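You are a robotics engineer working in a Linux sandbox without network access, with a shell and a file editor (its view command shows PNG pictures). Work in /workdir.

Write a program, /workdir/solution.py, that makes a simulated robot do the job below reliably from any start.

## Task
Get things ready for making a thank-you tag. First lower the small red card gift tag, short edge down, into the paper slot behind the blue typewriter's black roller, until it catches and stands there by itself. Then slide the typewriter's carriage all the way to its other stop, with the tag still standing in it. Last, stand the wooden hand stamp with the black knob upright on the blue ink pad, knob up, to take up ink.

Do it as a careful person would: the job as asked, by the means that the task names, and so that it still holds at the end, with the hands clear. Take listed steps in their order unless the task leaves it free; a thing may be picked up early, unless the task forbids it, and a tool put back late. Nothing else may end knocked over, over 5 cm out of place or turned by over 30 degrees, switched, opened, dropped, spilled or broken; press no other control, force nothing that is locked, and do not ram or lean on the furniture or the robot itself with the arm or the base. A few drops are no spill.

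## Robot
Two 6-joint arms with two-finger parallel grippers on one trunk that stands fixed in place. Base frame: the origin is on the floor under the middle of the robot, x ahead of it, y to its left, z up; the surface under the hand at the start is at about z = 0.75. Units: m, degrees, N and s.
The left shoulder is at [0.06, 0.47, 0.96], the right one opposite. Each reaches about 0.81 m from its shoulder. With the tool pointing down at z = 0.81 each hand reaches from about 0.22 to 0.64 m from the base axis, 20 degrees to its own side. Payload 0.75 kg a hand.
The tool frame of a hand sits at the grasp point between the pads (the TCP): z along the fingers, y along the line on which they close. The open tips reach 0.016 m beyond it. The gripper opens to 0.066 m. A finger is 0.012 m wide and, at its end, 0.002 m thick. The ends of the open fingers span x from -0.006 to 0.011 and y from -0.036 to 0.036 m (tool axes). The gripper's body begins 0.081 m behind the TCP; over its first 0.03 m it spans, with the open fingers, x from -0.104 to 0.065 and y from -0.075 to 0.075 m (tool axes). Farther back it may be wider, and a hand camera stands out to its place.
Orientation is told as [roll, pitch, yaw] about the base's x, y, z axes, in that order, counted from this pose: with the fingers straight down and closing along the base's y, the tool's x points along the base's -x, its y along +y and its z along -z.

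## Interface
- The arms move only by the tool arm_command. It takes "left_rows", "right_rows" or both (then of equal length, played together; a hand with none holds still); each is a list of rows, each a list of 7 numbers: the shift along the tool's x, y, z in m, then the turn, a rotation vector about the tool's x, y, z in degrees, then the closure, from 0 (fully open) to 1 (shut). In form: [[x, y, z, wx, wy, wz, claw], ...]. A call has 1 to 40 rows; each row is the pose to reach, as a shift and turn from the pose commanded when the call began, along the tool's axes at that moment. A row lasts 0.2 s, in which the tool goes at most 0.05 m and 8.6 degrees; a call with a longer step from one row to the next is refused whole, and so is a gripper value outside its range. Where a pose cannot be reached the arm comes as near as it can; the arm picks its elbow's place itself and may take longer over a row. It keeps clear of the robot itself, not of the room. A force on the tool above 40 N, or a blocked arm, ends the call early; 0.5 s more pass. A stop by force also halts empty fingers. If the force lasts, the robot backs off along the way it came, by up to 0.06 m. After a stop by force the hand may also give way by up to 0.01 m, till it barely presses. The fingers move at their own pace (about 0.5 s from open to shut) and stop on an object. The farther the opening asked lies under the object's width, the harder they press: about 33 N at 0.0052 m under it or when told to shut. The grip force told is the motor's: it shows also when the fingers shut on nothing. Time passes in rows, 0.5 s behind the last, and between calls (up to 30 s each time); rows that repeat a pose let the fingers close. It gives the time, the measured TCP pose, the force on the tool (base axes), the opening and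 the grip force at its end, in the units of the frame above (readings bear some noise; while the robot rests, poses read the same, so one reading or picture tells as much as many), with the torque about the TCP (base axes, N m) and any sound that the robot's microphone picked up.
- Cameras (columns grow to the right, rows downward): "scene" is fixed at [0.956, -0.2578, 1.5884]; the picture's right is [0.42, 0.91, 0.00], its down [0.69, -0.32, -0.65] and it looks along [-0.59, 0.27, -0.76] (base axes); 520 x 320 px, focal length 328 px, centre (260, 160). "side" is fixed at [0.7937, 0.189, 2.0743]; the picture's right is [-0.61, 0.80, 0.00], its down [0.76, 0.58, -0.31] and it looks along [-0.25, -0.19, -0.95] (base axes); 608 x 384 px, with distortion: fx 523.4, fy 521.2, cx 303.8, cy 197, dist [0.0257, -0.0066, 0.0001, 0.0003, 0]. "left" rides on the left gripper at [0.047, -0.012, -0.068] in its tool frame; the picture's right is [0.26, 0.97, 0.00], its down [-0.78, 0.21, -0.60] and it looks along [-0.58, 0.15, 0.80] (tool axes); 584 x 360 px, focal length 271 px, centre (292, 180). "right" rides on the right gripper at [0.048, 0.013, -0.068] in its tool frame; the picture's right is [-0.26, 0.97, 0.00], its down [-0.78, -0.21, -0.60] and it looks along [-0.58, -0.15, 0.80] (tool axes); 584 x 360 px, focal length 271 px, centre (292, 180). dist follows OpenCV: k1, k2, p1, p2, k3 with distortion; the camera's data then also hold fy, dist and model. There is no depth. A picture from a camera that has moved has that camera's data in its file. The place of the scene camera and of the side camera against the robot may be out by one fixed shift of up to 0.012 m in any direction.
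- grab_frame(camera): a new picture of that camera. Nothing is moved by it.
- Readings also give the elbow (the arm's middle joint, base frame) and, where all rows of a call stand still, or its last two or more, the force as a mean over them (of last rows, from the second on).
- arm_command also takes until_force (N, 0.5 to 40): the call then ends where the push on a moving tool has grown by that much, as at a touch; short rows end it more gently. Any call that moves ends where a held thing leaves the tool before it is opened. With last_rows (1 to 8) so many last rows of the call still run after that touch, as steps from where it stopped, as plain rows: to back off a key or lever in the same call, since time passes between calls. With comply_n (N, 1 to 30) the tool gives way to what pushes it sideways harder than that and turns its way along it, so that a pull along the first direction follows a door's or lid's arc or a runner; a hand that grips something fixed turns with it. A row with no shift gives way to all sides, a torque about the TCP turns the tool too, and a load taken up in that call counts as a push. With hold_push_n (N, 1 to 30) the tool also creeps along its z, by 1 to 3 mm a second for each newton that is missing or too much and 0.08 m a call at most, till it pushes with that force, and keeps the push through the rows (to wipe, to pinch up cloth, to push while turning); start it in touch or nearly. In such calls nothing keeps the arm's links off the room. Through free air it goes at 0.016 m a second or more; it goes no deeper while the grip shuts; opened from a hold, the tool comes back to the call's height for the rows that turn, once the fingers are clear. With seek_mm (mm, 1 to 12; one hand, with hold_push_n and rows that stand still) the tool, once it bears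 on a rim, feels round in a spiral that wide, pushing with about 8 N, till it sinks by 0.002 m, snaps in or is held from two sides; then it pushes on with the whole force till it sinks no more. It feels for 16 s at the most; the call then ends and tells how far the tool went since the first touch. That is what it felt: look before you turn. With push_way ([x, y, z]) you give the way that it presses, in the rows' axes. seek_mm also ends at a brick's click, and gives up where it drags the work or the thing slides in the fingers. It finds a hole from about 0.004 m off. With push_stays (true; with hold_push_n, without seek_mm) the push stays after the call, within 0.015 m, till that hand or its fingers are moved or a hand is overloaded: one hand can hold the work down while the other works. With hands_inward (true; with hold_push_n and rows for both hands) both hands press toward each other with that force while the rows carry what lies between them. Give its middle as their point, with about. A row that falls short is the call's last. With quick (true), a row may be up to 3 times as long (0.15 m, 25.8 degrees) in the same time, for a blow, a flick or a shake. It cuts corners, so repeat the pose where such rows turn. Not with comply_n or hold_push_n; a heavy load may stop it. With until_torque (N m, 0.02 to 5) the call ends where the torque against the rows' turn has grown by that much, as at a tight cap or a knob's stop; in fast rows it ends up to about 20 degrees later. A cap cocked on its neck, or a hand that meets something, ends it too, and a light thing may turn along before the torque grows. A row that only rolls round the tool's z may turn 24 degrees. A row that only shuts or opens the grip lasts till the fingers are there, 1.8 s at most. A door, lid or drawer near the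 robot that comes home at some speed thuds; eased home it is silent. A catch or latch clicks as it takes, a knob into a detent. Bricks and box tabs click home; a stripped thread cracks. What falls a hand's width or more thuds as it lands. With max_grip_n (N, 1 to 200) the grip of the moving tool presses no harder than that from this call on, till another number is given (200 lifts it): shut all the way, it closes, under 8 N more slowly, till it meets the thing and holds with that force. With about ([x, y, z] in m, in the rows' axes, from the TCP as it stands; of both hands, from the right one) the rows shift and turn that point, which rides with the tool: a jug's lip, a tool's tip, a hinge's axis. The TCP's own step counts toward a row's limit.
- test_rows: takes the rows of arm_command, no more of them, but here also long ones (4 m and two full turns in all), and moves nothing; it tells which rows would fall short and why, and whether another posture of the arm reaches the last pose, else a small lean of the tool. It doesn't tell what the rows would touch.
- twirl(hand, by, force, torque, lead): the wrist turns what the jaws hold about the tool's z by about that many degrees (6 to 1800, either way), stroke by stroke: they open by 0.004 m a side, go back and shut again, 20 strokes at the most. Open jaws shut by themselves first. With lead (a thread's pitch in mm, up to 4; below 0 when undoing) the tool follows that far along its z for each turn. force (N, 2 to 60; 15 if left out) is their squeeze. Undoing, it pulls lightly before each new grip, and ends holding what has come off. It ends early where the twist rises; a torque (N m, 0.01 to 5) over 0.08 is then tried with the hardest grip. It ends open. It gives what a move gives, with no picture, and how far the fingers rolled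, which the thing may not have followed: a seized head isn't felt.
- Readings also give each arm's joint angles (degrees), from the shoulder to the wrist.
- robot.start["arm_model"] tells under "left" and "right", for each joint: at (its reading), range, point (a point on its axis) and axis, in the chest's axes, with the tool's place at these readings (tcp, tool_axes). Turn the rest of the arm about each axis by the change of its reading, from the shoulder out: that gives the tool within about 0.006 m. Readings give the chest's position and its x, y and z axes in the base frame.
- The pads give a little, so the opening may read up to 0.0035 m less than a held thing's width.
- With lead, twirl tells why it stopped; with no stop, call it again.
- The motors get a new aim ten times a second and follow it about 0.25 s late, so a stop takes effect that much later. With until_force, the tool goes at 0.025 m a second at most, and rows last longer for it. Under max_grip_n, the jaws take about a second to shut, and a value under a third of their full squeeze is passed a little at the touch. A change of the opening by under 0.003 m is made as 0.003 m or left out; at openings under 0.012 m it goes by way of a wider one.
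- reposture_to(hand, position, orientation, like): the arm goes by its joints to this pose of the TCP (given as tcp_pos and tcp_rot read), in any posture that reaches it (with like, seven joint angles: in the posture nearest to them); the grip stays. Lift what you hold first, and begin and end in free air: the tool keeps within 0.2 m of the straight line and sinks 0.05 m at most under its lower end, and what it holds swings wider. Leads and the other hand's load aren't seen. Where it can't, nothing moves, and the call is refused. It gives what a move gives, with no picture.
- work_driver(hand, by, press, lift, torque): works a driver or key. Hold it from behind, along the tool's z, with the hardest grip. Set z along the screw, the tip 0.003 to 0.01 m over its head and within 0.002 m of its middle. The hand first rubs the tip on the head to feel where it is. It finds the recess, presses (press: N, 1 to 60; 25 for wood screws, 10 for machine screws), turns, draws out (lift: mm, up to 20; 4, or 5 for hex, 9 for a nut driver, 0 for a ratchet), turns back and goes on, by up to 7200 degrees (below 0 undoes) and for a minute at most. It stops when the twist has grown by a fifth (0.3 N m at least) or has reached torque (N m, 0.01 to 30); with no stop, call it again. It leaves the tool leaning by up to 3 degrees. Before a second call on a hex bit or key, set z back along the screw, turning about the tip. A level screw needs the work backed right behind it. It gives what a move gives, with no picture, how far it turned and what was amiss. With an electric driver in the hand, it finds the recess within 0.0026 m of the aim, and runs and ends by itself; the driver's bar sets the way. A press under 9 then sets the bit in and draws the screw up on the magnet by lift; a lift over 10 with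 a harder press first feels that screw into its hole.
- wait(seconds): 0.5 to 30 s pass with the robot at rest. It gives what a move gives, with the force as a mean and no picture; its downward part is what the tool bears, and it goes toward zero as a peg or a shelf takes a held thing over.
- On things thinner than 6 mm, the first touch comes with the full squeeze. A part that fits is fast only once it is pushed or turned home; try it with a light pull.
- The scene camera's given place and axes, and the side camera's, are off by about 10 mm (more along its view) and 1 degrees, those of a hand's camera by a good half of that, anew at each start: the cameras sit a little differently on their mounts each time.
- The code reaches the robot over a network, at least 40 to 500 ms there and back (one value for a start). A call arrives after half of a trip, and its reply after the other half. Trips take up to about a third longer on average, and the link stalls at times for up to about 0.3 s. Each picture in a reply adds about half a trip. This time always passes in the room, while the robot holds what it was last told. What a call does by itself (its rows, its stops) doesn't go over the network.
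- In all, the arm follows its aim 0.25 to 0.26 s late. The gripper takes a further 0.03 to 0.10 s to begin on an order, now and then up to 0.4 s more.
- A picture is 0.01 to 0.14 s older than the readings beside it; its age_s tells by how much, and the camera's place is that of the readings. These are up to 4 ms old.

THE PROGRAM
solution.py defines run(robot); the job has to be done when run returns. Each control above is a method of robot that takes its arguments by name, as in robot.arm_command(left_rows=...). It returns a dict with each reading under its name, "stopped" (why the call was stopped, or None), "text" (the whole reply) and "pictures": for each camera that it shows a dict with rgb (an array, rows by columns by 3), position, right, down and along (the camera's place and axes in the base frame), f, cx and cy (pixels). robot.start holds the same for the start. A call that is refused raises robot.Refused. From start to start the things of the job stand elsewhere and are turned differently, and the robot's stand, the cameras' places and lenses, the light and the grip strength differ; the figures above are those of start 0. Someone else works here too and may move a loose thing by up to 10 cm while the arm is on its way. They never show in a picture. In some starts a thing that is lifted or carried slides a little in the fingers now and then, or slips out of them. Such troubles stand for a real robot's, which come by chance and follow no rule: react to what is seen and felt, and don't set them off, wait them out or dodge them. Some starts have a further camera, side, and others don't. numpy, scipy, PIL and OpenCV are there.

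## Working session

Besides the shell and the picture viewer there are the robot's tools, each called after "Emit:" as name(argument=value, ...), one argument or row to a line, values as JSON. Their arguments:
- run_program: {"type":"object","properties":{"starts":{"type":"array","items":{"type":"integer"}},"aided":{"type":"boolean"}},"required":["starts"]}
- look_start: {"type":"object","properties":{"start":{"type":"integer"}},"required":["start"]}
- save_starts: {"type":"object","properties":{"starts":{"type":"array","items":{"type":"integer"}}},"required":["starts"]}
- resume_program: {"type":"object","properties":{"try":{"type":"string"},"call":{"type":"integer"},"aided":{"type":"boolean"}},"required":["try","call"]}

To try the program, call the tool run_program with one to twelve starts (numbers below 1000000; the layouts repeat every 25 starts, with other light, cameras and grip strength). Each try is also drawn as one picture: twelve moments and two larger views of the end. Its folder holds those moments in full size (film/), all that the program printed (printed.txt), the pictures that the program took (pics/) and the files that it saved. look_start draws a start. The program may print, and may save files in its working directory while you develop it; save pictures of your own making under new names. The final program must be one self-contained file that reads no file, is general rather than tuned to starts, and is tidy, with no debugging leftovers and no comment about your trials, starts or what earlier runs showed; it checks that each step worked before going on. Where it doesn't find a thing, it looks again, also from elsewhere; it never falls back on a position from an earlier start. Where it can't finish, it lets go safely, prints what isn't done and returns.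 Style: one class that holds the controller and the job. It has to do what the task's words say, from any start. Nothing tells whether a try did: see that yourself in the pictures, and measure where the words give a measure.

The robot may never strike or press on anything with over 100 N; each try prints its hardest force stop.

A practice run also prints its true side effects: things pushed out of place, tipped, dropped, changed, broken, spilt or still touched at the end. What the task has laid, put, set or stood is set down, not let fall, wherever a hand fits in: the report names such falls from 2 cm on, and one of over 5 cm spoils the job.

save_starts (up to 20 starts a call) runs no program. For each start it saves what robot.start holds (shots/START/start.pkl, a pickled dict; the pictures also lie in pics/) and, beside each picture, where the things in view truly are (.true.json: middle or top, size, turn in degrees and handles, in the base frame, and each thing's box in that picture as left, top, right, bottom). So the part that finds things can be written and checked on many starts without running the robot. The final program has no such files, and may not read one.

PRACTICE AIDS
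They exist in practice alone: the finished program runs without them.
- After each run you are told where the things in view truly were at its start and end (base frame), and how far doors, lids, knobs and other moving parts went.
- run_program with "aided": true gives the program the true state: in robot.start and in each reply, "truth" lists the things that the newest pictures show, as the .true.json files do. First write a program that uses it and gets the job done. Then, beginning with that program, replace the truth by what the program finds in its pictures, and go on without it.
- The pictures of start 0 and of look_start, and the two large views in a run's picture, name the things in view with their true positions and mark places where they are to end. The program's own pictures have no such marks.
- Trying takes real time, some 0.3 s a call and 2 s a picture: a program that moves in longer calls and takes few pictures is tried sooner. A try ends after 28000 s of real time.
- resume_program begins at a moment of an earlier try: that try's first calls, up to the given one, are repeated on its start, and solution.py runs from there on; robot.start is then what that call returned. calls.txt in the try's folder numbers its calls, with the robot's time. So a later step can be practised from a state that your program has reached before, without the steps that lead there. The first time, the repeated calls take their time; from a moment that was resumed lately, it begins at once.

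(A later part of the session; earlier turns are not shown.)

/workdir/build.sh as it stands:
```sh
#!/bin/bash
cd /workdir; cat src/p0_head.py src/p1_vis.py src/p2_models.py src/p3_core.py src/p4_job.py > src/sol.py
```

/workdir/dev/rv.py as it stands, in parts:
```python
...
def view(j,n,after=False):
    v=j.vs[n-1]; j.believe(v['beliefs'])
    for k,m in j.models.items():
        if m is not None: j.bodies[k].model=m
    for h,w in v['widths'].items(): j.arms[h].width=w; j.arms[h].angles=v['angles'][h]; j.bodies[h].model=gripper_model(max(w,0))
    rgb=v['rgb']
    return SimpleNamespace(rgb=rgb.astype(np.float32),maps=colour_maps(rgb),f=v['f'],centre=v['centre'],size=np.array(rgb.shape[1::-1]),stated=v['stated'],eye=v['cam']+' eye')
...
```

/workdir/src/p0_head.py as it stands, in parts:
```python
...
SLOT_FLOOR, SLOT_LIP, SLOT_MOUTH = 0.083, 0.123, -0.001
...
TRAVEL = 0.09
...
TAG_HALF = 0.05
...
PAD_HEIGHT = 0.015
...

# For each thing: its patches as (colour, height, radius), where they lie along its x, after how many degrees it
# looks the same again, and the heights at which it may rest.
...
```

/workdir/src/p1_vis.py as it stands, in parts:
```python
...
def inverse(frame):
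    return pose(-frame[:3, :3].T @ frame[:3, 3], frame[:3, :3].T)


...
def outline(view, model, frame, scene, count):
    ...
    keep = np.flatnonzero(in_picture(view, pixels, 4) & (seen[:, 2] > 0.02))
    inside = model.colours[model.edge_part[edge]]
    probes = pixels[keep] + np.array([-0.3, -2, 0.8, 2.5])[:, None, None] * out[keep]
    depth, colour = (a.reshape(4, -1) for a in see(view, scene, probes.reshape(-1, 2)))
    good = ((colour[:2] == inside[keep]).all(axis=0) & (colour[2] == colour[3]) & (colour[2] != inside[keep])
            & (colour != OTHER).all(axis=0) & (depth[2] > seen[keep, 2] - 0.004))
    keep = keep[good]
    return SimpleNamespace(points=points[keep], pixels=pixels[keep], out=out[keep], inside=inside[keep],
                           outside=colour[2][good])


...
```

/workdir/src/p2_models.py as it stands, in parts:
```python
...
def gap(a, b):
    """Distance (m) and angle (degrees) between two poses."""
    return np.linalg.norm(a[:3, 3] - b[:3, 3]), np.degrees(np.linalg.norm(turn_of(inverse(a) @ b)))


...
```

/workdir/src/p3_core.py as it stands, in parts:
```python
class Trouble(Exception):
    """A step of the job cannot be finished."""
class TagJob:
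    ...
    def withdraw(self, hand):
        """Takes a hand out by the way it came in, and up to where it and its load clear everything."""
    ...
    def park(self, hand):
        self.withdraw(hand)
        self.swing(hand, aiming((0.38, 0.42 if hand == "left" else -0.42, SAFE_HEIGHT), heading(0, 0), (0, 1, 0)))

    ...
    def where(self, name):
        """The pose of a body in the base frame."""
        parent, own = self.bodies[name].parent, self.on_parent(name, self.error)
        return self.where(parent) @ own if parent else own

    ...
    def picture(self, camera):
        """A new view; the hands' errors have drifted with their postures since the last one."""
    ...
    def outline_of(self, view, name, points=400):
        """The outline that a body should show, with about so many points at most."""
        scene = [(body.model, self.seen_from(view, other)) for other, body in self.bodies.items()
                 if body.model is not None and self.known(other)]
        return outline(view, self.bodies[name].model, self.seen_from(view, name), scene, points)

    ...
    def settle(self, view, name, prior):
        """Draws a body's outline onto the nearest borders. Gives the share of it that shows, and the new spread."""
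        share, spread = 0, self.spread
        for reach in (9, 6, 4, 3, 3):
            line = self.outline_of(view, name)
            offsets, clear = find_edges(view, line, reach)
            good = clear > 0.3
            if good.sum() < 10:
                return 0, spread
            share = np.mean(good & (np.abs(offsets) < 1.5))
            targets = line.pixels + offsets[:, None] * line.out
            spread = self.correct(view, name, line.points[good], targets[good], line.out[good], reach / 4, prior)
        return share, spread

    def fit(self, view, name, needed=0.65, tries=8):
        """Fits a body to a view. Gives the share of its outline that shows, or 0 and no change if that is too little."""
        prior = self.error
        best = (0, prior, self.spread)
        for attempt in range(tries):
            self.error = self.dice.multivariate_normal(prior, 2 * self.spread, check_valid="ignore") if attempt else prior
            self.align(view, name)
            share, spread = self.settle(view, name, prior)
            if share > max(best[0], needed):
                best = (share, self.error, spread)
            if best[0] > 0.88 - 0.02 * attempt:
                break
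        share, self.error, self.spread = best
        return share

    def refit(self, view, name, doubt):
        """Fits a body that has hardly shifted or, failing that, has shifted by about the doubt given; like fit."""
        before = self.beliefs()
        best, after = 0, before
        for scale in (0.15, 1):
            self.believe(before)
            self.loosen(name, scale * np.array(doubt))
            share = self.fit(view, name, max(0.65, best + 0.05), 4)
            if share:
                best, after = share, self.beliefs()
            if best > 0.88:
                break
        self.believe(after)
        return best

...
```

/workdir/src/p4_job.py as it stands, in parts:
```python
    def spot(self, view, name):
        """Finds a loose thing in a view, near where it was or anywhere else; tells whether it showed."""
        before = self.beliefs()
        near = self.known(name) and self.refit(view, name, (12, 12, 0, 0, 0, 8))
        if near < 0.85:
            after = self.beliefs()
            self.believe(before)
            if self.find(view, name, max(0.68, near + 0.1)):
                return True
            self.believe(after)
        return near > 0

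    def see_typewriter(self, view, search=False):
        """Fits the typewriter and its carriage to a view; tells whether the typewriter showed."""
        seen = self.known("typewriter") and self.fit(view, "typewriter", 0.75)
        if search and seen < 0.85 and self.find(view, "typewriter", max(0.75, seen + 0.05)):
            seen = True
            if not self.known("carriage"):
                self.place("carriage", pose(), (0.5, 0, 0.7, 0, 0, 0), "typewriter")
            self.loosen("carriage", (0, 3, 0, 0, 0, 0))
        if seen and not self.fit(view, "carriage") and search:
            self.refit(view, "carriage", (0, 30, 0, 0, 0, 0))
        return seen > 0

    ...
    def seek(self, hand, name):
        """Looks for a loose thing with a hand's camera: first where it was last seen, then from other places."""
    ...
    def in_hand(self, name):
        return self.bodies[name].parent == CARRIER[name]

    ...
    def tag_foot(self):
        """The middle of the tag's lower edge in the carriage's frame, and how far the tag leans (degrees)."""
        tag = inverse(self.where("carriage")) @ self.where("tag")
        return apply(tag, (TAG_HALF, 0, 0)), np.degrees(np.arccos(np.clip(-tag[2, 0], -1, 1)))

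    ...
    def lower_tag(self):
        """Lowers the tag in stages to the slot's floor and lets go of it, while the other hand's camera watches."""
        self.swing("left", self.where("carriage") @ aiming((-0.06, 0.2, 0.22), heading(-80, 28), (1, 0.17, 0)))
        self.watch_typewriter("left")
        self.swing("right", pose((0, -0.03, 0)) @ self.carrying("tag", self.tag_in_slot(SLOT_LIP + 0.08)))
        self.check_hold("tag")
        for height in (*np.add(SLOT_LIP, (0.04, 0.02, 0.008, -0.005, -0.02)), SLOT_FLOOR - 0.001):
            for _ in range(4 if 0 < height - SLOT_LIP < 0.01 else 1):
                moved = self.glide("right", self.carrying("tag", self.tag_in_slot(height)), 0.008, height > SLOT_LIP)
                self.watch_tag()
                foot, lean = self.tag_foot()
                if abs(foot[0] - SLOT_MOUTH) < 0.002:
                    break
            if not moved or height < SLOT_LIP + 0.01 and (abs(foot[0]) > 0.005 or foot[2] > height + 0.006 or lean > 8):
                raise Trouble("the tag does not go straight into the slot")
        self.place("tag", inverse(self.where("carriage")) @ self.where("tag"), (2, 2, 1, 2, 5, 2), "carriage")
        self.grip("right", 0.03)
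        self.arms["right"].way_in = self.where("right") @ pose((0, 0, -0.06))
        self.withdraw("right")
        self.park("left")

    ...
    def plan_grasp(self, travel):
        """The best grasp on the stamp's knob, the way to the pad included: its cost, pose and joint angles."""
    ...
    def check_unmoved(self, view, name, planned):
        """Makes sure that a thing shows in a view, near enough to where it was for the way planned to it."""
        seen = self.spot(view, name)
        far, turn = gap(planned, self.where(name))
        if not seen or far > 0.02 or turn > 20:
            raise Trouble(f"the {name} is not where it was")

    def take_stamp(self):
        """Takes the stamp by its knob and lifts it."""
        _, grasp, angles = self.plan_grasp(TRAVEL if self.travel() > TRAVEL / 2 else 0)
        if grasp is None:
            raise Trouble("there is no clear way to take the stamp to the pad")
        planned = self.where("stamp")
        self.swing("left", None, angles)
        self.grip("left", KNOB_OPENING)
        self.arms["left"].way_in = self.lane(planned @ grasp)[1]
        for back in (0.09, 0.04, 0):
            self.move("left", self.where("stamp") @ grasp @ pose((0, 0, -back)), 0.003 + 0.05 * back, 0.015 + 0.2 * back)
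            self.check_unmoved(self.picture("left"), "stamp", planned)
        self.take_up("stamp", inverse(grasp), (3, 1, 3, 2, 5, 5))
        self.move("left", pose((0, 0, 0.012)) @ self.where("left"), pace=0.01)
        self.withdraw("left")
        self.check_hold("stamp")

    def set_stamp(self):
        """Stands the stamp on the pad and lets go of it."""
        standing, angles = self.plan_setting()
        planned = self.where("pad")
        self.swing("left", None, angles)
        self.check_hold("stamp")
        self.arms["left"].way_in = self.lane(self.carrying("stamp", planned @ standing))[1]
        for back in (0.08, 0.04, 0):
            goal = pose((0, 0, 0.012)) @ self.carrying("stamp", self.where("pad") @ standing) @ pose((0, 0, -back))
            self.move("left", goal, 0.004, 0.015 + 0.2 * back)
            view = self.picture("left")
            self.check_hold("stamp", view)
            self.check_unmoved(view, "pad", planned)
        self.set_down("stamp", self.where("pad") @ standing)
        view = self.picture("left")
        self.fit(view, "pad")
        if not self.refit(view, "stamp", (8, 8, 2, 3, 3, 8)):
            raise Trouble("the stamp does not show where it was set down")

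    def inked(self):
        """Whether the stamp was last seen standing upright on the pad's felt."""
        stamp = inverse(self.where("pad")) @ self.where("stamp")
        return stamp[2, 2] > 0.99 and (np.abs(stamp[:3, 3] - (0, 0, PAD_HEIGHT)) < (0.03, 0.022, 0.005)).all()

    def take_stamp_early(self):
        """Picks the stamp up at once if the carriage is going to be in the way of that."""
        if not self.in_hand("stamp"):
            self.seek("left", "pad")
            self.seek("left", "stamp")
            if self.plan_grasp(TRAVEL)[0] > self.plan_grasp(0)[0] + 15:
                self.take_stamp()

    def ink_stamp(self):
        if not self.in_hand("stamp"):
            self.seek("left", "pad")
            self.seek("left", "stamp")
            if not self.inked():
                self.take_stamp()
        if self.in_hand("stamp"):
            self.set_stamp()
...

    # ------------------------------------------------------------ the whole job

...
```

View /tmp/m.jpg

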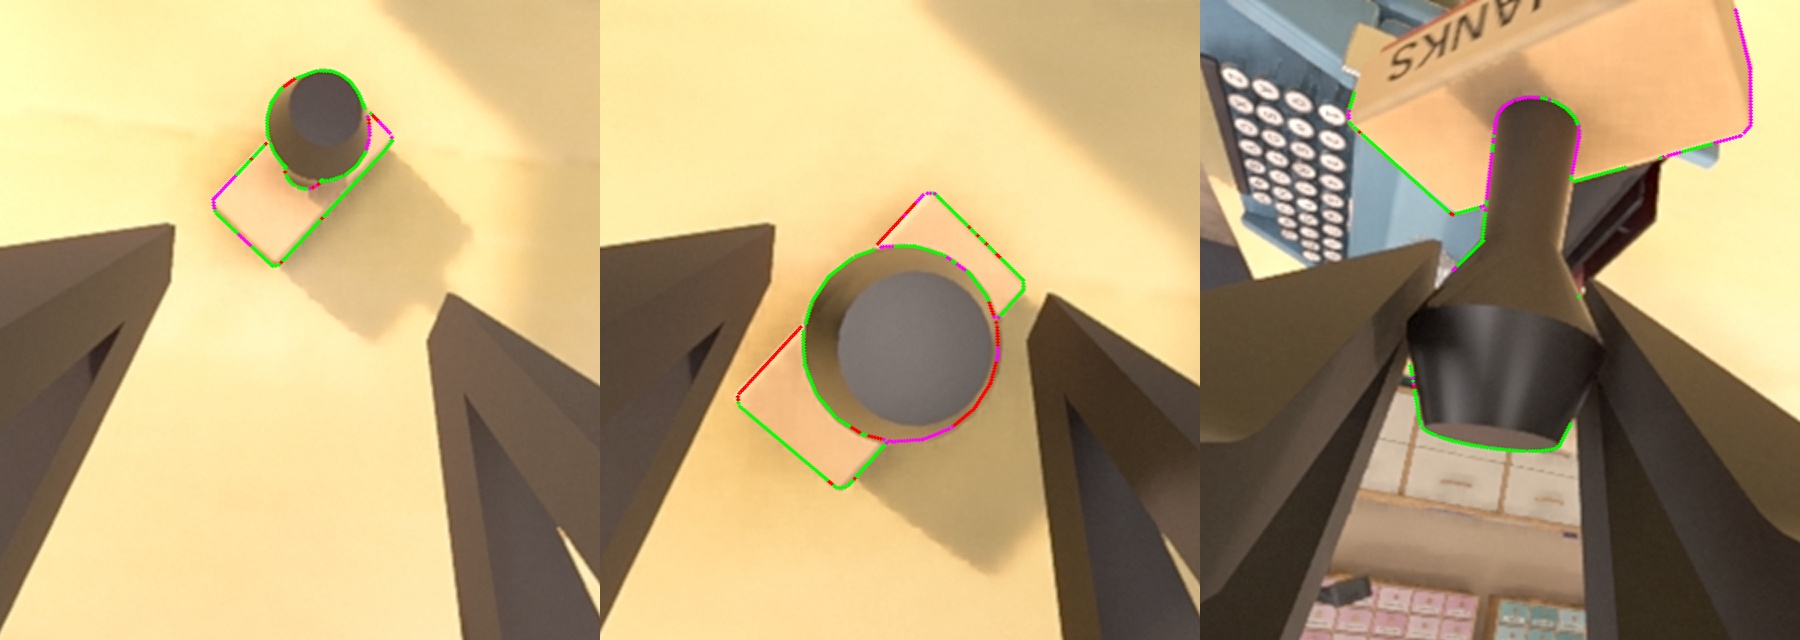

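```bash
cd /workdir; cat > dev/sub.py <<'E'
def sub(path,*pairs):
    path='/workdir/'+path; s=open(path).read()
    for a,b in pairs:
        assert s.count(a)==1,(path,a,s.count(a))
        s=s.replace(a,b)
    open(path,'w').write(s)
def cut(path,a,b,new):
    path='/workdir/'+path; s=open(path).read(); i=s.index(a); k=s.index(b,i) if b else len(s)
    open(path,'w').write(s[:i]+new+s[k:])
E
cd dev; python - <<'E'
from sub import *
sub('src/p0_head.py',('# For each thing: its patches','NEEDED = {"typewriter": 0.75, "carriage": 0.65, "tag": 0.65, "stamp": 0.52, "pad": 0.6}  # share of the outline\n\n# For each thing: its patches'))
sub('src/p1_vis.py',("outside=colour[2][good])","outside=colour[2][good], slack=np.maximum(1.5, 0.0007 * view.f / seen[keep, 2]))"))
sub('src/p3_core.py',("np.abs(offsets) < 1.5)","np.abs(offsets) < line.slack)"),("good = clear > 0.3","good = clear > 0.27"),
 ("def fit(self, view, name, needed=0.65, tries=8):","def fit(self, view, name, needed=0.0, tries=8):"),
 ("if share > max(best[0], needed):","if share > max(best[0], needed, NEEDED.get(name, 0)):"),
 ("self.fit(view, name, max(0.65, best + 0.05), 4)","self.fit(view, name, best + 0.05, 4)"))
sub('src/p4_job.py',("if near < 0.85:","if near < NEEDED[name] + 0.2:"),("max(0.68, near + 0.1)","max(NEEDED[name], near) + 0.08"),
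 ('self.fit(view, "typewriter", 0.75)','self.fit(view, "typewriter")'),("max(0.75, seen + 0.05)","seen + 0.05"),
 ("""        foot, lean = self.tag_foot()
        if not seen or foot[2] > SLOT_FLOOR + 0.008 or abs(foot[0]) > 0.006 or lean > 15:
""","""        middle = (inverse(self.where("carriage")) @ self.where("tag"))[:3, 3] - (0, 0, SLOT_FLOOR + TAG_HALF)
        if not seen or (np.abs(middle) > (0.012, 0.06, 0.01)).any() or self.tag_foot()[1] > 20:
"""),
 ('''        """Makes sure that a thing shows in a view, near enough to where it was for the way planned to it."""
        seen = self.spot(view, name)
        far, turn = gap(planned, self.where(name))
        if not seen or far > 0.02 or turn > 20:
''','''        """Makes sure, as far as a view tells, that a thing is near enough to where it was for the way planned."""
        missing = len(self.outline_of(view, name).points) > 60 and not self.spot(view, name)
        far, turn = gap(planned, self.where(name))
        if missing or far > 0.02 or turn > 20:
'''),
 ('''        view = self.picture("left")
        self.fit(view, "pad")
        if not self.refit(view, "stamp", (8, 8, 2, 3, 3, 8)):
''','''        view = self.picture("left")
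        self.fit(view, "pad")
        if not self.refit(view, "stamp", (8, 8, 2, 3, 3, 8)):
'''))
cut('src/p4_job.py','''        view = self.picture("left")
        self.fit(view, "pad")''','    def inked','''        self.withdraw("left")

''')
cut('src/p4_job.py','    def inked','    def take_stamp_early','''    def inked(self):
        """Looks at the pad and the stamp; tells whether the stamp stands upright on the felt."""
        self.seek("left", "pad")
        self.seek("left", "stamp")
        stamp = inverse(self.where("pad")) @ self.where("stamp")
        return stamp[2, 2] > 0.99 and (np.abs(stamp[:3, 3] - (0, 0, PAD_HEIGHT)) < (0.03, 0.022, 0.005)).all()

''')
cut('src/p4_job.py','    def take_stamp_early','    # ------------------------------------------------------------ the whole job','''    def take_stamp_early(self):
        """Picks the stamp up at once if the carriage is going to be in the way of that."""
        if not self.in_hand("stamp") and not self.inked() and self.plan_grasp(TRAVEL)[0] > self.plan_grasp(0)[0] + 15:
            self.take_stamp()

    def ink_stamp(self):
        if not self.in_hand("stamp") and not self.inked():
            self.take_stamp()
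        if self.in_hand("stamp"):
            self.set_stamp()
            if not self.inked():
                raise Trouble("the stamp does not stand upright on the pad")
        self.park("left")

''')
E
../build.sh
```

```text
(no output)
```

Emit:
run_program(
  starts=[18,19,21,22,23,45,42,32],
)

```text
start 18: the program ran to its end; ended at 333 s after 163 calls; force stops 7, the hardest at 40 N; side effects: none; picture: runs/024_start18/film.png
truly, at the start (base frame, m): gift tag middle [0.58, -0.33, 0.819], turned -90.0 degrees; typewriter paper slot top [0.536, -0.05, 0.833], turned -90.0 degrees; typewriter carriage middle [0.519, -0.048, 0.846], slid to 0.0 (shut 0.0, open 0.09); thanks stamp middle [0.265, 0.32, 0.784], turned 28.0 degrees; blue ink pad middle [0.634, 0.372, 0.757], turned -144.0 degrees; digit 8 key middle [0.378, -0.095, 0.819], slid to -0.0 (shut 0.0, open 0.009); digit 9 key middle [0.378, -0.117, 0.819], slid to -0.0 (shut 0.0, open 0.009); digit 7 key middle [0.378, -0.072, 0.819], slid to -0.0 (shut 0.0, open 0.009); digit 0 key middle [0.378, -0.14, 0.819], slid to -0.0 (shut 0.0, open 0.009); digit 6 key middle [0.378, -0.05, 0.819], slid to -0.0 (shut 0.0, open 0.009); letter i key middle [0.357, -0.106, 0.81], slid to -0.0 (shut 0.0, open 0.009); letter u key middle [0.357, -0.084, 0.81], slid to -0.0 (shut 0.0, open 0.009); letter o key middle [0.357, -0.129, 0.81], slid to -0.0 (shut 0.0, open 0.009); letter y key middle [0.357, -0.061, 0.81], slid to -0.0 (shut 0.0, open 0.009); digit 5 key middle [0.378, -0.027, 0.819], slid to -0.0 (shut 0.0, open 0.009); letter p key middle [0.357, -0.151, 0.81], slid to -0.0 (shut 0.0, open 0.009)
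truly, at the end (base frame, m): gift tag middle [0.539, 0.037, 0.883], turned -90.0 degrees; typewriter paper slot top [0.536, 0.039, 0.833], turned -90.0 degrees; typewriter carriage middle [0.519, 0.041, 0.846], slid to 0.0889 (shut 0.0, open 0.09); thanks stamp middle [0.634, 0.372, 0.799], turned -144.0 degrees; blue ink pad middle [0.634, 0.372, 0.757], turned -144.0 degrees; gum arabic pot middle [0.58, -0.33, 0.784], turned -90.0 degrees; letter p key middle [0.357, -0.151, 0.81], slid to -0.0 (shut 0.0, open 0.009); digit 0 key middle [0.378, -0.14, 0.819], slid to -0.0 (shut 0.0, open 0.009); letter l key middle [0.336, -0.14, 0.801], slid to -0.0 (shut 0.0, open 0.009); letter o key middle [0.357, -0.129, 0.81], slid to -0.0 (shut 0.0, open 0.009); digit 9 key middle [0.378, -0.117, 0.819], slid to -0.0 (shut 0.0, open 0.009); letter k key middle [0.336, -0.117, 0.801], slid to -0.0 (shut 0.0, open 0.009); letter i key middle [0.357, -0.106, 0.81], slid to -0.0 (shut 0.0, open 0.009); digit 8 key middle [0.378, -0.095, 0.819], slid to -0.0 (shut 0.0, open 0.009); letter m key middle [0.315, -0.106, 0.792], slid to -0.0 (shut 0.0, open 0.009); letter j key middle [0.336, -0.095, 0.801], slid to -0.0 (shut 0.0, open 0.009)
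truly, parts that move: typewriter carriage slides from 0 (shut) to 90 (open) mm: 0 at the start, 0 to 90 on the way, 88.9 at the end; digit 8 key slides from 0 (shut) to 9 (open) mm: -0 at the start, -0 to -0 on the way, -0 at the end; digit 9 key slides from 0 (shut) to 9 (open) mm: -0 at the start, -0 to -0 on the way, -0 at the end; digit 7 key slides from 0 (shut) to 9 (open) mm: -0 at the start, -0 to -0 on the way, -0 at the end; digit 0 key slides from 0 (shut) to 9 (open) mm: -0 at the start, -0 to -0 on the way, -0 at the end; digit 6 key slides from 0 (shut) to 9 (open) mm: -0 at the start, -0 to -0 on the way, -0 at the end; letter i key slides from 0 (shut) to 9 (open) mm: -0 at the start, -0 to -0 on the way, -0 at the end; letter u key slides from 0 (shut) to 9 (open) mm: -0 at the start, -0 to -0 on the way, -0 at the end
[slide_carriage pic 33] Setback: the carriage is short of its stop.
The job is done.

start 19: the program ran to its end; ended at 270 s after 122 calls; force stops 0; side effects: none; picture: runs/024_start19/film.png
truly, at the start (base frame, m): gift tag middle [0.53, -0.33, 0.819], turned -90.0 degrees; typewriter paper slot top [0.486, -0.05, 0.833], turned -90.0 degrees; typewriter carriage middle [0.469, -0.048, 0.846], slid to 0.0 (shut 0.0, open 0.09); thanks stamp middle [0.307, 0.198, 0.784], turned -110.0 degrees; blue ink pad middle [0.453, 0.222, 0.757], turned -36.0 degrees; digit 8 key middle [0.328, -0.095, 0.819], slid to -0.0 (shut 0.0, open 0.009); digit 9 key middle [0.328, -0.117, 0.819], slid to -0.0 (shut 0.0, open 0.009); digit 7 key middle [0.328, -0.072, 0.819], slid to -0.0 (shut 0.0, open 0.009); digit 0 key middle [0.328, -0.14, 0.819], slid to -0.0 (shut 0.0, open 0.009); digit 6 key middle [0.328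, -0.05, 0.819], slid to -0.0 (shut 0.0, open 0.009); letter i key middle [0.307, -0.106, 0.81], slid to -0.0 (shut 0.0, open 0.009); letter u key middle [0.307, -0.084, 0.81], slid to -0.0 (shut 0.0, open 0.009); letter o key middle [0.307, -0.129, 0.81], slid to -0.0 (shut 0.0, open 0.009); digit 5 key middle [0.328, -0.027, 0.819], slid to -0.0 (shut 0.0, open 0.009); letter y key middle [0.307, -0.061, 0.81], slid to -0.0 (shut 0.0, open 0.009); letter p key middle [0.307, -0.151, 0.81], slid to -0.0 (shut 0.0, open 0.009)
truly, at the end (base frame, m): gift tag middle [0.483, 0.035, 0.883], turned -90.0 degrees; typewriter paper slot top [0.486, 0.04, 0.833], turned -90.0 degrees; typewriter carriage middle [0.469, 0.042, 0.846], slid to 0.09 (shut 0.0, open 0.09); thanks stamp middle [0.463, 0.23, 0.799], turned -36.0 degrees; blue ink pad middle [0.453, 0.222, 0.757], turned -36.0 degrees; gum arabic pot middle [0.53, -0.33, 0.784], turned -90.0 degrees; digit 0 key middle [0.328, -0.14, 0.819], slid to -0.0 (shut 0.0, open 0.009); letter p key middle [0.307, -0.151, 0.81], slid to -0.0 (shut 0.0, open 0.009); letter o key middle [0.307, -0.129, 0.81], slid to -0.0 (shut 0.0, open 0.009); digit 9 key middle [0.328, -0.117, 0.819], slid to -0.0 (shut 0.0, open 0.009); letter l key middle [0.286, -0.14, 0.801], slid to -0.0 (shut 0.0, open 0.009); letter i key middle [0.307, -0.106, 0.81], slid to -0.0 (shut 0.0, open 0.009); letter k key middle [0.286, -0.117, 0.801], slid to -0.0 (shut 0.0, open 0.009); digit 8 key middle [0.328, -0.095, 0.819], slid to -0.0 (shut 0.0, open 0.009); letter j key middle [0.286, -0.095, 0.801], slid to -0.0 (shut 0.0, open 0.009); letter u key middle [0.307, -0.084, 0.81], slid to -0.0 (shut 0.0, open 0.009)
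truly, parts that move: typewriter carriage slides from 0 (shut) to 90 (open) mm: 0 at the start, 0 to 90 on the way, 90 at the end; digit 8 key slides from 0 (shut) to 9 (open) mm: -0 at the start, -0 to -0 on the way, -0 at the end; digit 9 key slides from 0 (shut) to 9 (open) mm: -0 at the start, -0 to -0 on the way, -0 at the end; digit 7 key slides from 0 (shut) to 9 (open) mm: -0 at the start, -0 to -0 on the way, -0 at the end; digit 0 key slides from 0 (shut) to 9 (open) mm: -0 at the start, -0 to -0 on the way, -0 at the end; digit 6 key slides from 0 (shut) to 9 (open) mm: -0 at the start, -0 to -0 on the way, -0 at the end; letter i key slides from 0 (shut) to 9 (open) mm: -0 at the start, -0 to -0 on the way, -0 at the end; letter u key slides from 0 (shut) to 9 (open) mm: -0 at the start, -0 to -0 on the way, -0 at the end
The job is done.

start 21: the program ran to its end; ended at 199 s after 65 calls; force stops 0; side effects: typewriter carriage was not taken as far as it goes; picture: runs/024_start21/film.png
truly, at the start (base frame, m): gift tag middle [0.58, -0.33, 0.819], turned -90.0 degrees; typewriter paper slot top [0.536, -0.05, 0.833], turned -90.0 degrees; typewriter carriage middle [0.519, -0.048, 0.846], slid to 0.0 (shut 0.0, open 0.09); thanks stamp middle [0.265, 0.232, 0.784], turned 60.0 degrees; blue ink pad middle [0.589, 0.373, 0.757], turned 28.0 degrees; digit 6 key middle [0.378, -0.05, 0.819], slid to -0.0 (shut 0.0, open 0.009); digit 7 key middle [0.378, -0.073, 0.819], slid to -0.0 (shut 0.0, open 0.009); digit 5 key middle [0.378, -0.028, 0.819], slid to -0.0 (shut 0.0, open 0.009); digit 8 key middle [0.378, -0.095, 0.819], slid to -0.0 (shut 0.0, open 0.009); digit 4 key middle [0.378, -0.005, 0.819], slid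 to -0.0 (shut 0.0, open 0.009); letter y key middle [0.357, -0.061, 0.81], slid to -0.0 (shut 0.0, open 0.009); digit 9 key middle [0.378, -0.118, 0.819], slid to -0.0 (shut 0.0, open 0.009); letter t key middle [0.357, -0.039, 0.81], slid to -0.0 (shut 0.0, open 0.009); letter u key middle [0.357, -0.084, 0.81], slid to -0.0 (shut 0.0, open 0.009); letter r key middle [0.357, -0.016, 0.81], slid to -0.0 (shut 0.0, open 0.009); letter i key middle [0.357, -0.106, 0.81], slid to -0.0 (shut 0.0, open 0.009)
truly, at the end (base frame, m): gift tag middle [0.58, -0.33, 0.819], turned -90.0 degrees; typewriter paper slot top [0.536, -0.05, 0.833], turned -90.0 degrees; typewriter carriage middle [0.519, -0.048, 0.846], slid to 0.0 (shut 0.0, open 0.09); thanks stamp middle [0.265, 0.232, 0.784], turned 60.0 degrees; blue ink pad middle [0.589, 0.373, 0.757], turned 28.0 degrees; gum arabic pot middle [0.58, -0.33, 0.784], turned -90.0 degrees; letter p key middle [0.357, -0.151, 0.81], slid to -0.0 (shut 0.0, open 0.009); digit 0 key middle [0.378, -0.14, 0.819], slid to -0.0 (shut 0.0, open 0.009); letter l key middle [0.336, -0.14, 0.801], slid to -0.0 (shut 0.0, open 0.009); letter o key middle [0.357, -0.129, 0.81], slid to -0.0 (shut 0.0, open 0.009); digit 9 key middle [0.378, -0.118, 0.819], slid to -0.0 (shut 0.0, open 0.009); letter k key middle [0.336, -0.118, 0.801], slid to -0.0 (shut 0.0, open 0.009); letter i key middle [0.357, -0.106, 0.81], slid to -0.0 (shut 0.0, open 0.009); digit 8 key middle [0.378, -0.095, 0.819], slid to -0.0 (shut 0.0, open 0.009); letter m key middle [0.315, -0.106, 0.792], slid to -0.0 (shut 0.0, open 0.009); letter j key middle [0.336, -0.095, 0.801], slid to -0.0 (shut 0.0, open 0.009)
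truly, parts that move: typewriter carriage slides from 0 (shut) to 90 (open) mm: 0 at the start, 0 to 0 on the way, 0 at the end; digit 6 key slides from 0 (shut) to 9 (open) mm: -0 at the start, -0 to -0 on the way, -0 at the end; digit 7 key slides from 0 (shut) to 9 (open) mm: -0 at the start, -0 to -0 on the way, -0 at the end; digit 5 key slides from 0 (shut) to 9 (open) mm: -0 at the start, -0 to -0 on the way, -0 at the end; digit 8 key slides from 0 (shut) to 9 (open) mm: -0 at the start, -0 to -0 on the way, -0 at the end; digit 4 key slides from 0 (shut) to 9 (open) mm: -0 at the start, -0 to -0 on the way, -0 at the end; letter y key slides from 0 (shut) to 9 (open) mm: -0 at the start, -0 to -0 on the way, -0 at the end; digit 9 key slides from 0 (shut) to 9 (open) mm: -0 at the start, -0 to -0 on the way, -0 at the end
[survey pic 3] Setback: the left camera does not show the fingers.
[survey pic 8] Setback: the left camera does not show the fingers.
[survey pic 13] Setback: the left camera does not show the fingers.
[survey pic 22] Setback: the typewriter is nowhere to be seen.
[survey pic 27] Setback: the left camera does not show the fingers.
[survey pic 32] Setback: the left camera does not show the fingers.
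Not done: standing the tag in the slot; sliding the carriage to its other stop; standing the stamp on the ink pad; making sure that the tag and the carriage have stayed.

start 22: the program ran to its end; ended at 147 s after 62 calls; force stops 0; side effects: typewriter carriage was not taken as far as it goes; picture: runs/024_start22/film.png
truly, at the start (base frame, m): gift tag middle [0.58, -0.33, 0.819], turned -90.0 degrees; typewriter paper slot top [0.536, -0.05, 0.833], turned -90.0 degrees; typewriter carriage middle [0.519, -0.048, 0.846], slid to 0.0 (shut 0.0, open 0.09); thanks stamp middle [0.425, 0.386, 0.784], turned 4.0 degrees; blue ink pad middle [0.51, 0.281, 0.757], turned 128.0 degrees; digit 6 key middle [0.378, -0.05, 0.819], slid to -0.0 (shut 0.0, open 0.009); digit 7 key middle [0.378, -0.073, 0.819], slid to -0.0 (shut 0.0, open 0.009); digit 5 key middle [0.378, -0.028, 0.819], slid to -0.0 (shut 0.0, open 0.009); digit 8 key middle [0.378, -0.095, 0.819], slid to -0.0 (shut 0.0, open 0.009); digit 4 key middle [0.378, -0.005, 0.819], slid to -0.0 (shut 0.0, open 0.009); letter y key middle [0.357, -0.061, 0.81], slid to -0.0 (shut 0.0, open 0.009); letter t key middle [0.357, -0.039, 0.81], slid to -0.0 (shut 0.0, open 0.009); digit 9 key middle [0.378, -0.118, 0.819], slid to -0.0 (shut 0.0, open 0.009); letter u key middle [0.357, -0.084, 0.81], slid to -0.0 (shut 0.0, open 0.009); letter r key middle [0.357, -0.016, 0.81], slid to -0.0 (shut 0.0, open 0.009); digit 3 key middle [0.378, 0.017, 0.819], slid to -0.0 (shut 0.0, open 0.009)
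truly, at the end (base frame, m): gift tag middle [0.58, -0.33, 0.819], turned -90.0 degrees; typewriter paper slot top [0.536, -0.05, 0.833], turned -90.0 degrees; typewriter carriage middle [0.519, -0.048, 0.846], slid to 0.0 (shut 0.0, open 0.09); thanks stamp middle [0.425, 0.386, 0.784], turned 4.0 degrees; blue ink pad middle [0.51, 0.281, 0.757], turned 128.0 degrees; gum arabic pot middle [0.58, -0.33, 0.784], turned -90.0 degrees; letter p key middle [0.357, -0.151, 0.81], slid to -0.0 (shut 0.0, open 0.009); digit 0 key middle [0.378, -0.14, 0.819], slid to -0.0 (shut 0.0, open 0.009); letter l key middle [0.336, -0.14, 0.801], slid to -0.0 (shut 0.0, open 0.009); letter o key middle [0.357, -0.129, 0.81], slid to -0.0 (shut 0.0, open 0.009); digit 9 key middle [0.378, -0.118, 0.819], slid to -0.0 (shut 0.0, open 0.009); letter k key middle [0.336, -0.118, 0.801], slid to -0.0 (shut 0.0, open 0.009); letter i key middle [0.357, -0.106, 0.81], slid to -0.0 (shut 0.0, open 0.009); digit 8 key middle [0.378, -0.095, 0.819], slid to -0.0 (shut 0.0, open 0.009); letter m key middle [0.315, -0.106, 0.792], slid to -0.0 (shut 0.0, open 0.009); letter j key middle [0.336, -0.095, 0.801], slid to -0.0 (shut 0.0, open 0.009)
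truly, parts that move: typewriter carriage slides from 0 (shut) to 90 (open) mm: 0 at the start, 0 to 0 on the way, 0 at the end; digit 6 key slides from 0 (shut) to 9 (open) mm: -0 at the start, -0 to -0 on the way, -0 at the end; digit 7 key slides from 0 (shut) to 9 (open) mm: -0 at the start, -0 to -0 on the way, -0 at the end; digit 5 key slides from 0 (shut) to 9 (open) mm: -0 at the start, -0 to -0 on the way, -0 at the end; digit 8 key slides from 0 (shut) to 9 (open) mm: -0 at the start, -0 to -0 on the way, -0 at the end; digit 4 key slides from 0 (shut) to 9 (open) mm: -0 at the start, -0 to -0 on the way, -0 at the end; letter y key slides from 0 (shut) to 9 (open) mm: -0 at the start, -0 to -0 on the way, -0 at the end; letter t key slides from 0 (shut) to 9 (open) mm: -0 at the start, -0 to -0 on the way, -0 at the end
[survey pic 5] Setback: the right camera does not show the fingers.
[survey pic 10] Setback: the left camera does not show the fingers.
[survey pic 15] Setback: the left camera does not show the fingers.
[survey pic 20] Setback: the left camera does not show the fingers.
[survey pic 25] Setback: the left camera does not show the fingers.
[survey pic 30] Setback: the left camera does not show the fingers.
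Not done: standing the tag in the slot; sliding the carriage to its other stop; standing the stamp on the ink pad; making sure that the tag and the carriage have stayed.

start 23: the program ran to its end; ended at 276 s after 123 calls; force stops 0; side effects: none; picture: runs/024_start23/film.png
truly, at the start (base frame, m): gift tag middle [0.58, -0.33, 0.819], turned -90.0 degrees; typewriter paper slot top [0.536, -0.05, 0.833], turned -90.0 degrees; typewriter carriage middle [0.519, -0.048, 0.846], slid to 0.0 (shut 0.0, open 0.09); thanks stamp middle [0.34, 0.144, 0.784], turned -6.0 degrees; blue ink pad middle [0.47, 0.254, 0.757], turned -170.0 degrees; digit 1 key middle [0.378, 0.063, 0.819], slid to -0.0 (shut 0.0, open 0.009); digit 2 key middle [0.378, 0.04, 0.819], slid to -0.0 (shut 0.0, open 0.009); letter q key middle [0.357, 0.051, 0.81], slid to -0.0 (shut 0.0, open 0.009); digit 3 key middle [0.378, 0.018, 0.819], slid to -0.0 (shut 0.0, open 0.009); letter w key middle [0.357, 0.029, 0.81], slid to -0.0 (shut 0.0, open 0.009); letter a key middle [0.336, 0.04, 0.801], slid to -0.0 (shut 0.0, open 0.009); letter e key middle [0.357, 0.006, 0.81], slid to -0.0 (shut 0.0, open 0.009); digit 4 key middle [0.378, -0.005, 0.819], slid to -0.0 (shut 0.0, open 0.009); letter s key middle [0.336, 0.018, 0.801], slid to -0.0 (shut 0.0, open 0.009); letter z key middle [0.315, 0.029, 0.792], slid to -0.0 (shut 0.0, open 0.009); letter r key middle [0.357, -0.016, 0.81], slid to -0.0 (shut 0.0, open 0.009)
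truly, at the end (base frame, m): gift tag middle [0.533, 0.036, 0.883], turned -90.0 degrees; typewriter paper slot top [0.536, 0.04, 0.833], turned -90.0 degrees; typewriter carriage middle [0.519, 0.042, 0.846], slid to 0.09 (shut 0.0, open 0.09); thanks stamp middle [0.47, 0.255, 0.799], turned 25.0 degrees; blue ink pad middle [0.47, 0.254, 0.757], turned -170.0 degrees; gum arabic pot middle [0.58, -0.33, 0.784], turned -90.0 degrees; letter p key middle [0.357, -0.151, 0.81], slid to -0.0 (shut 0.0, open 0.009); digit 0 key middle [0.378, -0.14, 0.819], slid to -0.0 (shut 0.0, open 0.009); letter l key middle [0.336, -0.14, 0.801], slid to -0.0 (shut 0.0, open 0.009); letter o key middle [0.357, -0.129, 0.81], slid to -0.0 (shut 0.0, open 0.009); digit 9 key middle [0.378, -0.117, 0.819], slid to -0.0 (shut 0.0, open 0.009); letter k key middle [0.336, -0.117, 0.801], slid to -0.0 (shut 0.0, open 0.009); letter i key middle [0.357, -0.106, 0.81], slid to -0.0 (shut 0.0, open 0.009); digit 8 key middle [0.378, -0.095, 0.819], slid to -0.0 (shut 0.0, open 0.009); letter m key middle [0.315, -0.106, 0.792], slid to -0.0 (shut 0.0, open 0.009); letter j key middle [0.336, -0.095, 0.801], slid to -0.0 (shut 0.0, open 0.009)
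truly, parts that move: typewriter carriage slides from 0 (shut) to 90 (open) mm: 0 at the start, 0 to 90 on the way, 90 at the end; digit 1 key slides from 0 (shut) to 9 (open) mm: -0 at the start, -0 to -0 on the way, -0 at the end; digit 2 key slides from 0 (shut) to 9 (open) mm: -0 at the start, -0 to -0 on the way, -0 at the end; letter q key slides from 0 (shut) to 9 (open) mm: -0 at the start, -0 to -0 on the way, -0 at the end; digit 3 key slides from 0 (shut) to 9 (open) mm: -0 at the start, -0 to -0 on the way, -0 at the end; letter w key slides from 0 (shut) to 9 (open) mm: -0 at the start, -0 to -0 on the way, -0 at the end; letter a key slides from 0 (shut) to 9 (open) mm: -0 at the start, -0 to -0 on the way, -0 at the end; letter e key slides from 0 (shut) to 9 (open) mm: -0 at the start, -0 to -0 on the way, -0 at the end
The job is done.

start 45: the program ran to its end; ended at 307 s after 94 calls; force stops 0; side effects: typewriter carriage was not taken as far as it goes; picture: runs/024_start45/film.png
truly, at the start (base frame, m): gift tag middle [0.53, -0.33, 0.819], turned -90.0 degrees; typewriter paper slot top [0.486, -0.05, 0.833], turned -90.0 degrees; typewriter carriage middle [0.469, -0.048, 0.846], slid to 0.0 (shut 0.0, open 0.09); thanks stamp middle [0.384, 0.33, 0.784], turned -3.0 degrees; blue ink pad middle [0.407, 0.162, 0.757], turned -12.0 degrees; digit 7 key middle [0.328, -0.073, 0.819], slid to -0.0 (shut 0.0, open 0.009); digit 6 key middle [0.328, -0.05, 0.819], slid to -0.0 (shut 0.0, open 0.009); digit 8 key middle [0.328, -0.095, 0.819], slid to -0.0 (shut 0.0, open 0.009); digit 5 key middle [0.328, -0.028, 0.819], slid to -0.0 (shut 0.0, open 0.009); digit 9 key middle [0.328, -0.118, 0.819], slid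 to -0.0 (shut 0.0, open 0.009); digit 4 key middle [0.328, -0.005, 0.819], slid to -0.0 (shut 0.0, open 0.009); letter y key middle [0.307, -0.061, 0.81], slid to -0.0 (shut 0.0, open 0.009); letter u key middle [0.307, -0.084, 0.81], slid to -0.0 (shut 0.0, open 0.009); letter t key middle [0.307, -0.039, 0.81], slid to -0.0 (shut 0.0, open 0.009); digit 0 key middle [0.328, -0.14, 0.819], slid to -0.0 (shut 0.0, open 0.009); digit 3 key middle [0.328, 0.017, 0.819], slid to -0.0 (shut 0.0, open 0.009)
truly, at the end (base frame, m): gift tag middle [0.489, -0.061, 0.883], turned -90.0 degrees; typewriter paper slot top [0.486, -0.05, 0.833], turned -90.0 degrees; typewriter carriage middle [0.469, -0.048, 0.846], slid to 0.0 (shut 0.0, open 0.09); thanks stamp middle [0.384, 0.33, 0.784], turned -3.0 degrees; blue ink pad middle [0.407, 0.162, 0.757], turned -12.0 degrees; gum arabic pot middle [0.529, -0.33, 0.784], turned -90.0 degrees; digit 0 key middle [0.328, -0.14, 0.819], slid to -0.0 (shut 0.0, open 0.009); letter p key middle [0.307, -0.151, 0.81], slid to -0.0 (shut 0.0, open 0.009); digit 9 key middle [0.328, -0.118, 0.819], slid to -0.0 (shut 0.0, open 0.009); letter o key middle [0.307, -0.129, 0.81], slid to -0.0 (shut 0.0, open 0.009); letter l key middle [0.286, -0.14, 0.801], slid to -0.0 (shut 0.0, open 0.009); letter i key middle [0.307, -0.106, 0.81], slid to -0.0 (shut 0.0, open 0.009); digit 8 key middle [0.328, -0.095, 0.819], slid to -0.0 (shut 0.0, open 0.009); letter k key middle [0.286, -0.118, 0.801], slid to -0.0 (shut 0.0, open 0.009); digit 1 key middle [0.328, 0.062, 0.819], slid to -0.0 (shut 0.0, open 0.009); letter u key middle [0.307, -0.084, 0.81], slid to -0.0 (shut 0.0, open 0.009)
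truly, parts that move: typewriter carriage slides from 0 (shut) to 90 (open) mm: 0 at the start, 0 to 0 on the way, 0 at the end; digit 7 key slides from 0 (shut) to 9 (open) mm: -0 at the start, -0 to -0 on the way, -0 at the end; digit 6 key slides from 0 (shut) to 9 (open) mm: -0 at the start, -0 to -0 on the way, -0 at the end; digit 8 key slides from 0 (shut) to 9 (open) mm: -0 at the start, -0 to -0 on the way, -0 at the end; digit 5 key slides from 0 (shut) to 9 (open) mm: -0 at the start, -0 to -0 on the way, -0 at the end; digit 9 key slides from 0 (shut) to 9 (open) mm: -0 at the start, -0 to -0 on the way, -0 at the end; digit 4 key slides from 0 (shut) to 9 (open) mm: -0 at the start, -0 to -0 on the way, -0 at the end; letter y key slides from 0 (shut) to 9 (open) mm: -0 at the start, -0 to -0 on the way, -0 at the end
[insert_tag pic 28] Setback: the typewriter does not show where it was.
[insert_tag pic 31] Setback: the typewriter does not show where it was.
[insert_tag pic 34] Setback: the typewriter does not show where it was.
[insert_tag pic 37] Setback: the typewriter does not show where it was.
[insert_tag pic 40] Setback: the typewriter does not show where it was.
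[insert_tag pic 43] Setback: the typewriter does not show where it was.
Not done: standing the tag in the slot; sliding the carriage to its other stop; standing the stamp on the ink pad; making sure that the tag and the carriage have stayed.

start 42: the program ran to its end; ended at 268 s after 129 calls; force stops 1, the hardest at 40 N; side effects: none; picture: runs/024_start42/film.png
truly, at the start (base frame, m): gift tag middle [0.53, -0.33, 0.819], turned -90.0 degrees; typewriter paper slot top [0.486, -0.05, 0.833], turned -90.0 degrees; typewriter carriage middle [0.469, -0.048, 0.846], slid to 0.0 (shut 0.0, open 0.09); thanks stamp middle [0.375, 0.166, 0.784], turned -95.0 degrees; blue ink pad middle [0.542, 0.346, 0.757], turned -77.0 degrees; digit 8 key middle [0.328, -0.095, 0.819], slid to -0.0 (shut 0.0, open 0.009); digit 7 key middle [0.328, -0.073, 0.819], slid to -0.0 (shut 0.0, open 0.009); digit 9 key middle [0.328, -0.118, 0.819], slid to -0.0 (shut 0.0, open 0.009); digit 1 key middle [0.328, 0.062, 0.819], slid to -0.0 (shut 0.0, open 0.009); digit 6 key middle [0.328, -0.05, 0.819], slid to -0.0 (shut 0.0, open 0.009); digit 0 key middle [0.328, -0.14, 0.819], slid to -0.0 (shut 0.0, open 0.009); letter u key middle [0.307, -0.084, 0.81], slid to -0.0 (shut 0.0, open 0.009); letter i key middle [0.307, -0.106, 0.81], slid to -0.0 (shut 0.0, open 0.009); digit 2 key middle [0.328, 0.04, 0.819], slid to -0.0 (shut 0.0, open 0.009); letter q key middle [0.307, 0.051, 0.81], slid to -0.0 (shut 0.0, open 0.009); letter y key middle [0.307, -0.061, 0.81], slid to -0.0 (shut 0.0, open 0.009)
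truly, at the end (base frame, m): gift tag middle [0.483, 0.035, 0.883], turned -90.0 degrees; typewriter paper slot top [0.486, 0.04, 0.833], turned -90.0 degrees; typewriter carriage middle [0.469, 0.042, 0.846], slid to 0.09 (shut 0.0, open 0.09); thanks stamp middle [0.544, 0.345, 0.799], turned -61.0 degrees; blue ink pad middle [0.542, 0.346, 0.757], turned -77.0 degrees; gum arabic pot middle [0.53, -0.33, 0.784], turned -90.0 degrees; letter p key middle [0.307, -0.151, 0.81], slid to -0.0 (shut 0.0, open 0.009); digit 0 key middle [0.328, -0.14, 0.819], slid to -0.0 (shut 0.0, open 0.009); letter o key middle [0.307, -0.129, 0.81], slid to -0.0 (shut 0.0, open 0.009); letter l key middle [0.286, -0.14, 0.801], slid to -0.0 (shut 0.0, open 0.009); digit 9 key middle [0.328, -0.118, 0.819], slid to -0.0 (shut 0.0, open 0.009); letter i key middle [0.307, -0.106, 0.81], slid to -0.0 (shut 0.0, open 0.009); letter k key middle [0.286, -0.118, 0.801], slid to -0.0 (shut 0.0, open 0.009); digit 8 key middle [0.328, -0.095, 0.819], slid to -0.0 (shut 0.0, open 0.009); letter j key middle [0.286, -0.095, 0.801], slid to -0.0 (shut 0.0, open 0.009); letter u key middle [0.307, -0.084, 0.81], slid to -0.0 (shut 0.0, open 0.009)
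truly, parts that move: typewriter carriage slides from 0 (shut) to 90 (open) mm: 0 at the start, 0 to 90 on the way, 90 at the end; digit 8 key slides from 0 (shut) to 9 (open) mm: -0 at the start, -0 to -0 on the way, -0 at the end; digit 7 key slides from 0 (shut) to 9 (open) mm: -0 at the start, -0 to -0 on the way, -0 at the end; digit 9 key slides from 0 (shut) to 9 (open) mm: -0 at the start, -0 to -0 on the way, -0 at the end; digit 1 key slides from 0 (shut) to 9 (open) mm: -0 at the start, -0 to -0 on the way, -0 at the end; digit 6 key slides from 0 (shut) to 9 (open) mm: -0 at the start, -0 to -0 on the way, -0 at the end; digit 0 key slides from 0 (shut) to 9 (open) mm: -0 at the start, -0 to -0 on the way, -0 at the end; letter u key slides from 0 (shut) to 9 (open) mm: -0 at the start, -0 to -0 on the way, -0 at the end
The job is done.

start 32: the program ran to its end; ended at 273 s after 70 calls; force stops 0; side effects: typewriter carriage was not taken as far as it goes; picture: runs/024_start32/film.png
truly, at the start (base frame, m): gift tag middle [0.58, -0.33, 0.819], turned -90.0 degrees; typewriter paper slot top [0.536, -0.05, 0.833], turned -90.0 degrees; typewriter carriage middle [0.519, -0.048, 0.846], slid to 0.0 (shut 0.0, open 0.09); thanks stamp middle [0.452, 0.22, 0.784], turned -128.0 degrees; blue ink pad middle [0.665, 0.221, 0.757], turned -44.0 degrees; digit 8 key middle [0.378, -0.095, 0.819], slid to -0.0 (shut 0.0, open 0.009); digit 9 key middle [0.378, -0.117, 0.819], slid to -0.0 (shut 0.0, open 0.009); digit 7 key middle [0.378, -0.072, 0.819], slid to -0.0 (shut 0.0, open 0.009); digit 0 key middle [0.378, -0.14, 0.819], slid to -0.0 (shut 0.0, open 0.009); digit 6 key middle [0.378, -0.05, 0.819], slid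 to -0.0 (shut 0.0, open 0.009); letter i key middle [0.357, -0.106, 0.81], slid to -0.0 (shut 0.0, open 0.009); letter u key middle [0.357, -0.084, 0.81], slid to -0.0 (shut 0.0, open 0.009); letter o key middle [0.357, -0.129, 0.81], slid to -0.0 (shut 0.0, open 0.009); letter y key middle [0.357, -0.061, 0.81], slid to -0.0 (shut 0.0, open 0.009); digit 5 key middle [0.378, -0.027, 0.819], slid to -0.0 (shut 0.0, open 0.009); letter p key middle [0.357, -0.151, 0.81], slid to -0.0 (shut 0.0, open 0.009)
truly, at the end (base frame, m): gift tag middle [0.58, -0.33, 0.819], turned -90.0 degrees; typewriter paper slot top [0.536, -0.05, 0.833], turned -90.0 degrees; typewriter carriage middle [0.519, -0.048, 0.846], slid to 0.0 (shut 0.0, open 0.09); thanks stamp middle [0.452, 0.22, 0.784], turned -128.0 degrees; blue ink pad middle [0.665, 0.221, 0.757], turned -44.0 degrees; gum arabic pot middle [0.58, -0.33, 0.784], turned -90.0 degrees; letter p key middle [0.357, -0.151, 0.81], slid to -0.0 (shut 0.0, open 0.009); digit 0 key middle [0.378, -0.14, 0.819], slid to -0.0 (shut 0.0, open 0.009); letter l key middle [0.336, -0.14, 0.801], slid to -0.0 (shut 0.0, open 0.009); letter o key middle [0.357, -0.129, 0.81], slid to -0.0 (shut 0.0, open 0.009); digit 9 key middle [0.378, -0.117, 0.819], slid to -0.0 (shut 0.0, open 0.009); letter k key middle [0.336, -0.117, 0.801], slid to -0.0 (shut 0.0, open 0.009); letter i key middle [0.357, -0.106, 0.81], slid to -0.0 (shut 0.0, open 0.009); digit 8 key middle [0.378, -0.095, 0.819], slid to -0.0 (shut 0.0, open 0.009); letter m key middle [0.315, -0.106, 0.792], slid to -0.0 (shut 0.0, open 0.009); letter j key middle [0.336, -0.095, 0.801], slid to -0.0 (shut 0.0, open 0.009)
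truly, parts that move: typewriter carriage slides from 0 (shut) to 90 (open) mm: 0 at the start, 0 to 0 on the way, 0 at the end; digit 8 key slides from 0 (shut) to 9 (open) mm: -0 at the start, -0 to -0 on the way, -0 at the end; digit 9 key slides from 0 (shut) to 9 (open) mm: -0 at the start, -0 to -0 on the way, -0 at the end; digit 7 key slides from 0 (shut) to 9 (open) mm: -0 at the start, -0 to -0 on the way, -0 at the end; digit 0 key slides from 0 (shut) to 9 (open) mm: -0 at the start, -0 to -0 on the way, -0 at the end; digit 6 key slides from 0 (shut) to 9 (open) mm: -0 at the start, -0 to -0 on the way, -0 at the end; letter i key slides from 0 (shut) to 9 (open) mm: -0 at the start, -0 to -0 on the way, -0 at the end; letter u key slides from 0 (shut) to 9 (open) mm: -0 at the start, -0 to -0 on the way, -0 at the end
[survey pic 4] Setback: the right camera does not show the fingers.
[survey pic 10] Setback: the right camera does not show the fingers.
[survey pic 16] Setback: the right camera does not show the fingers.
[survey pic 22] Setback: the right camera does not show the fingers.
[survey pic 28] Setback: the right camera does not show the fingers.
[survey pic 34] Setback: the right camera does not show the fingers.
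Not done: standing the tag in the slot; sliding the carriage to its other stop; standing the stamp on the ink pad; making sure that the tag and the carriage have stayed.
```

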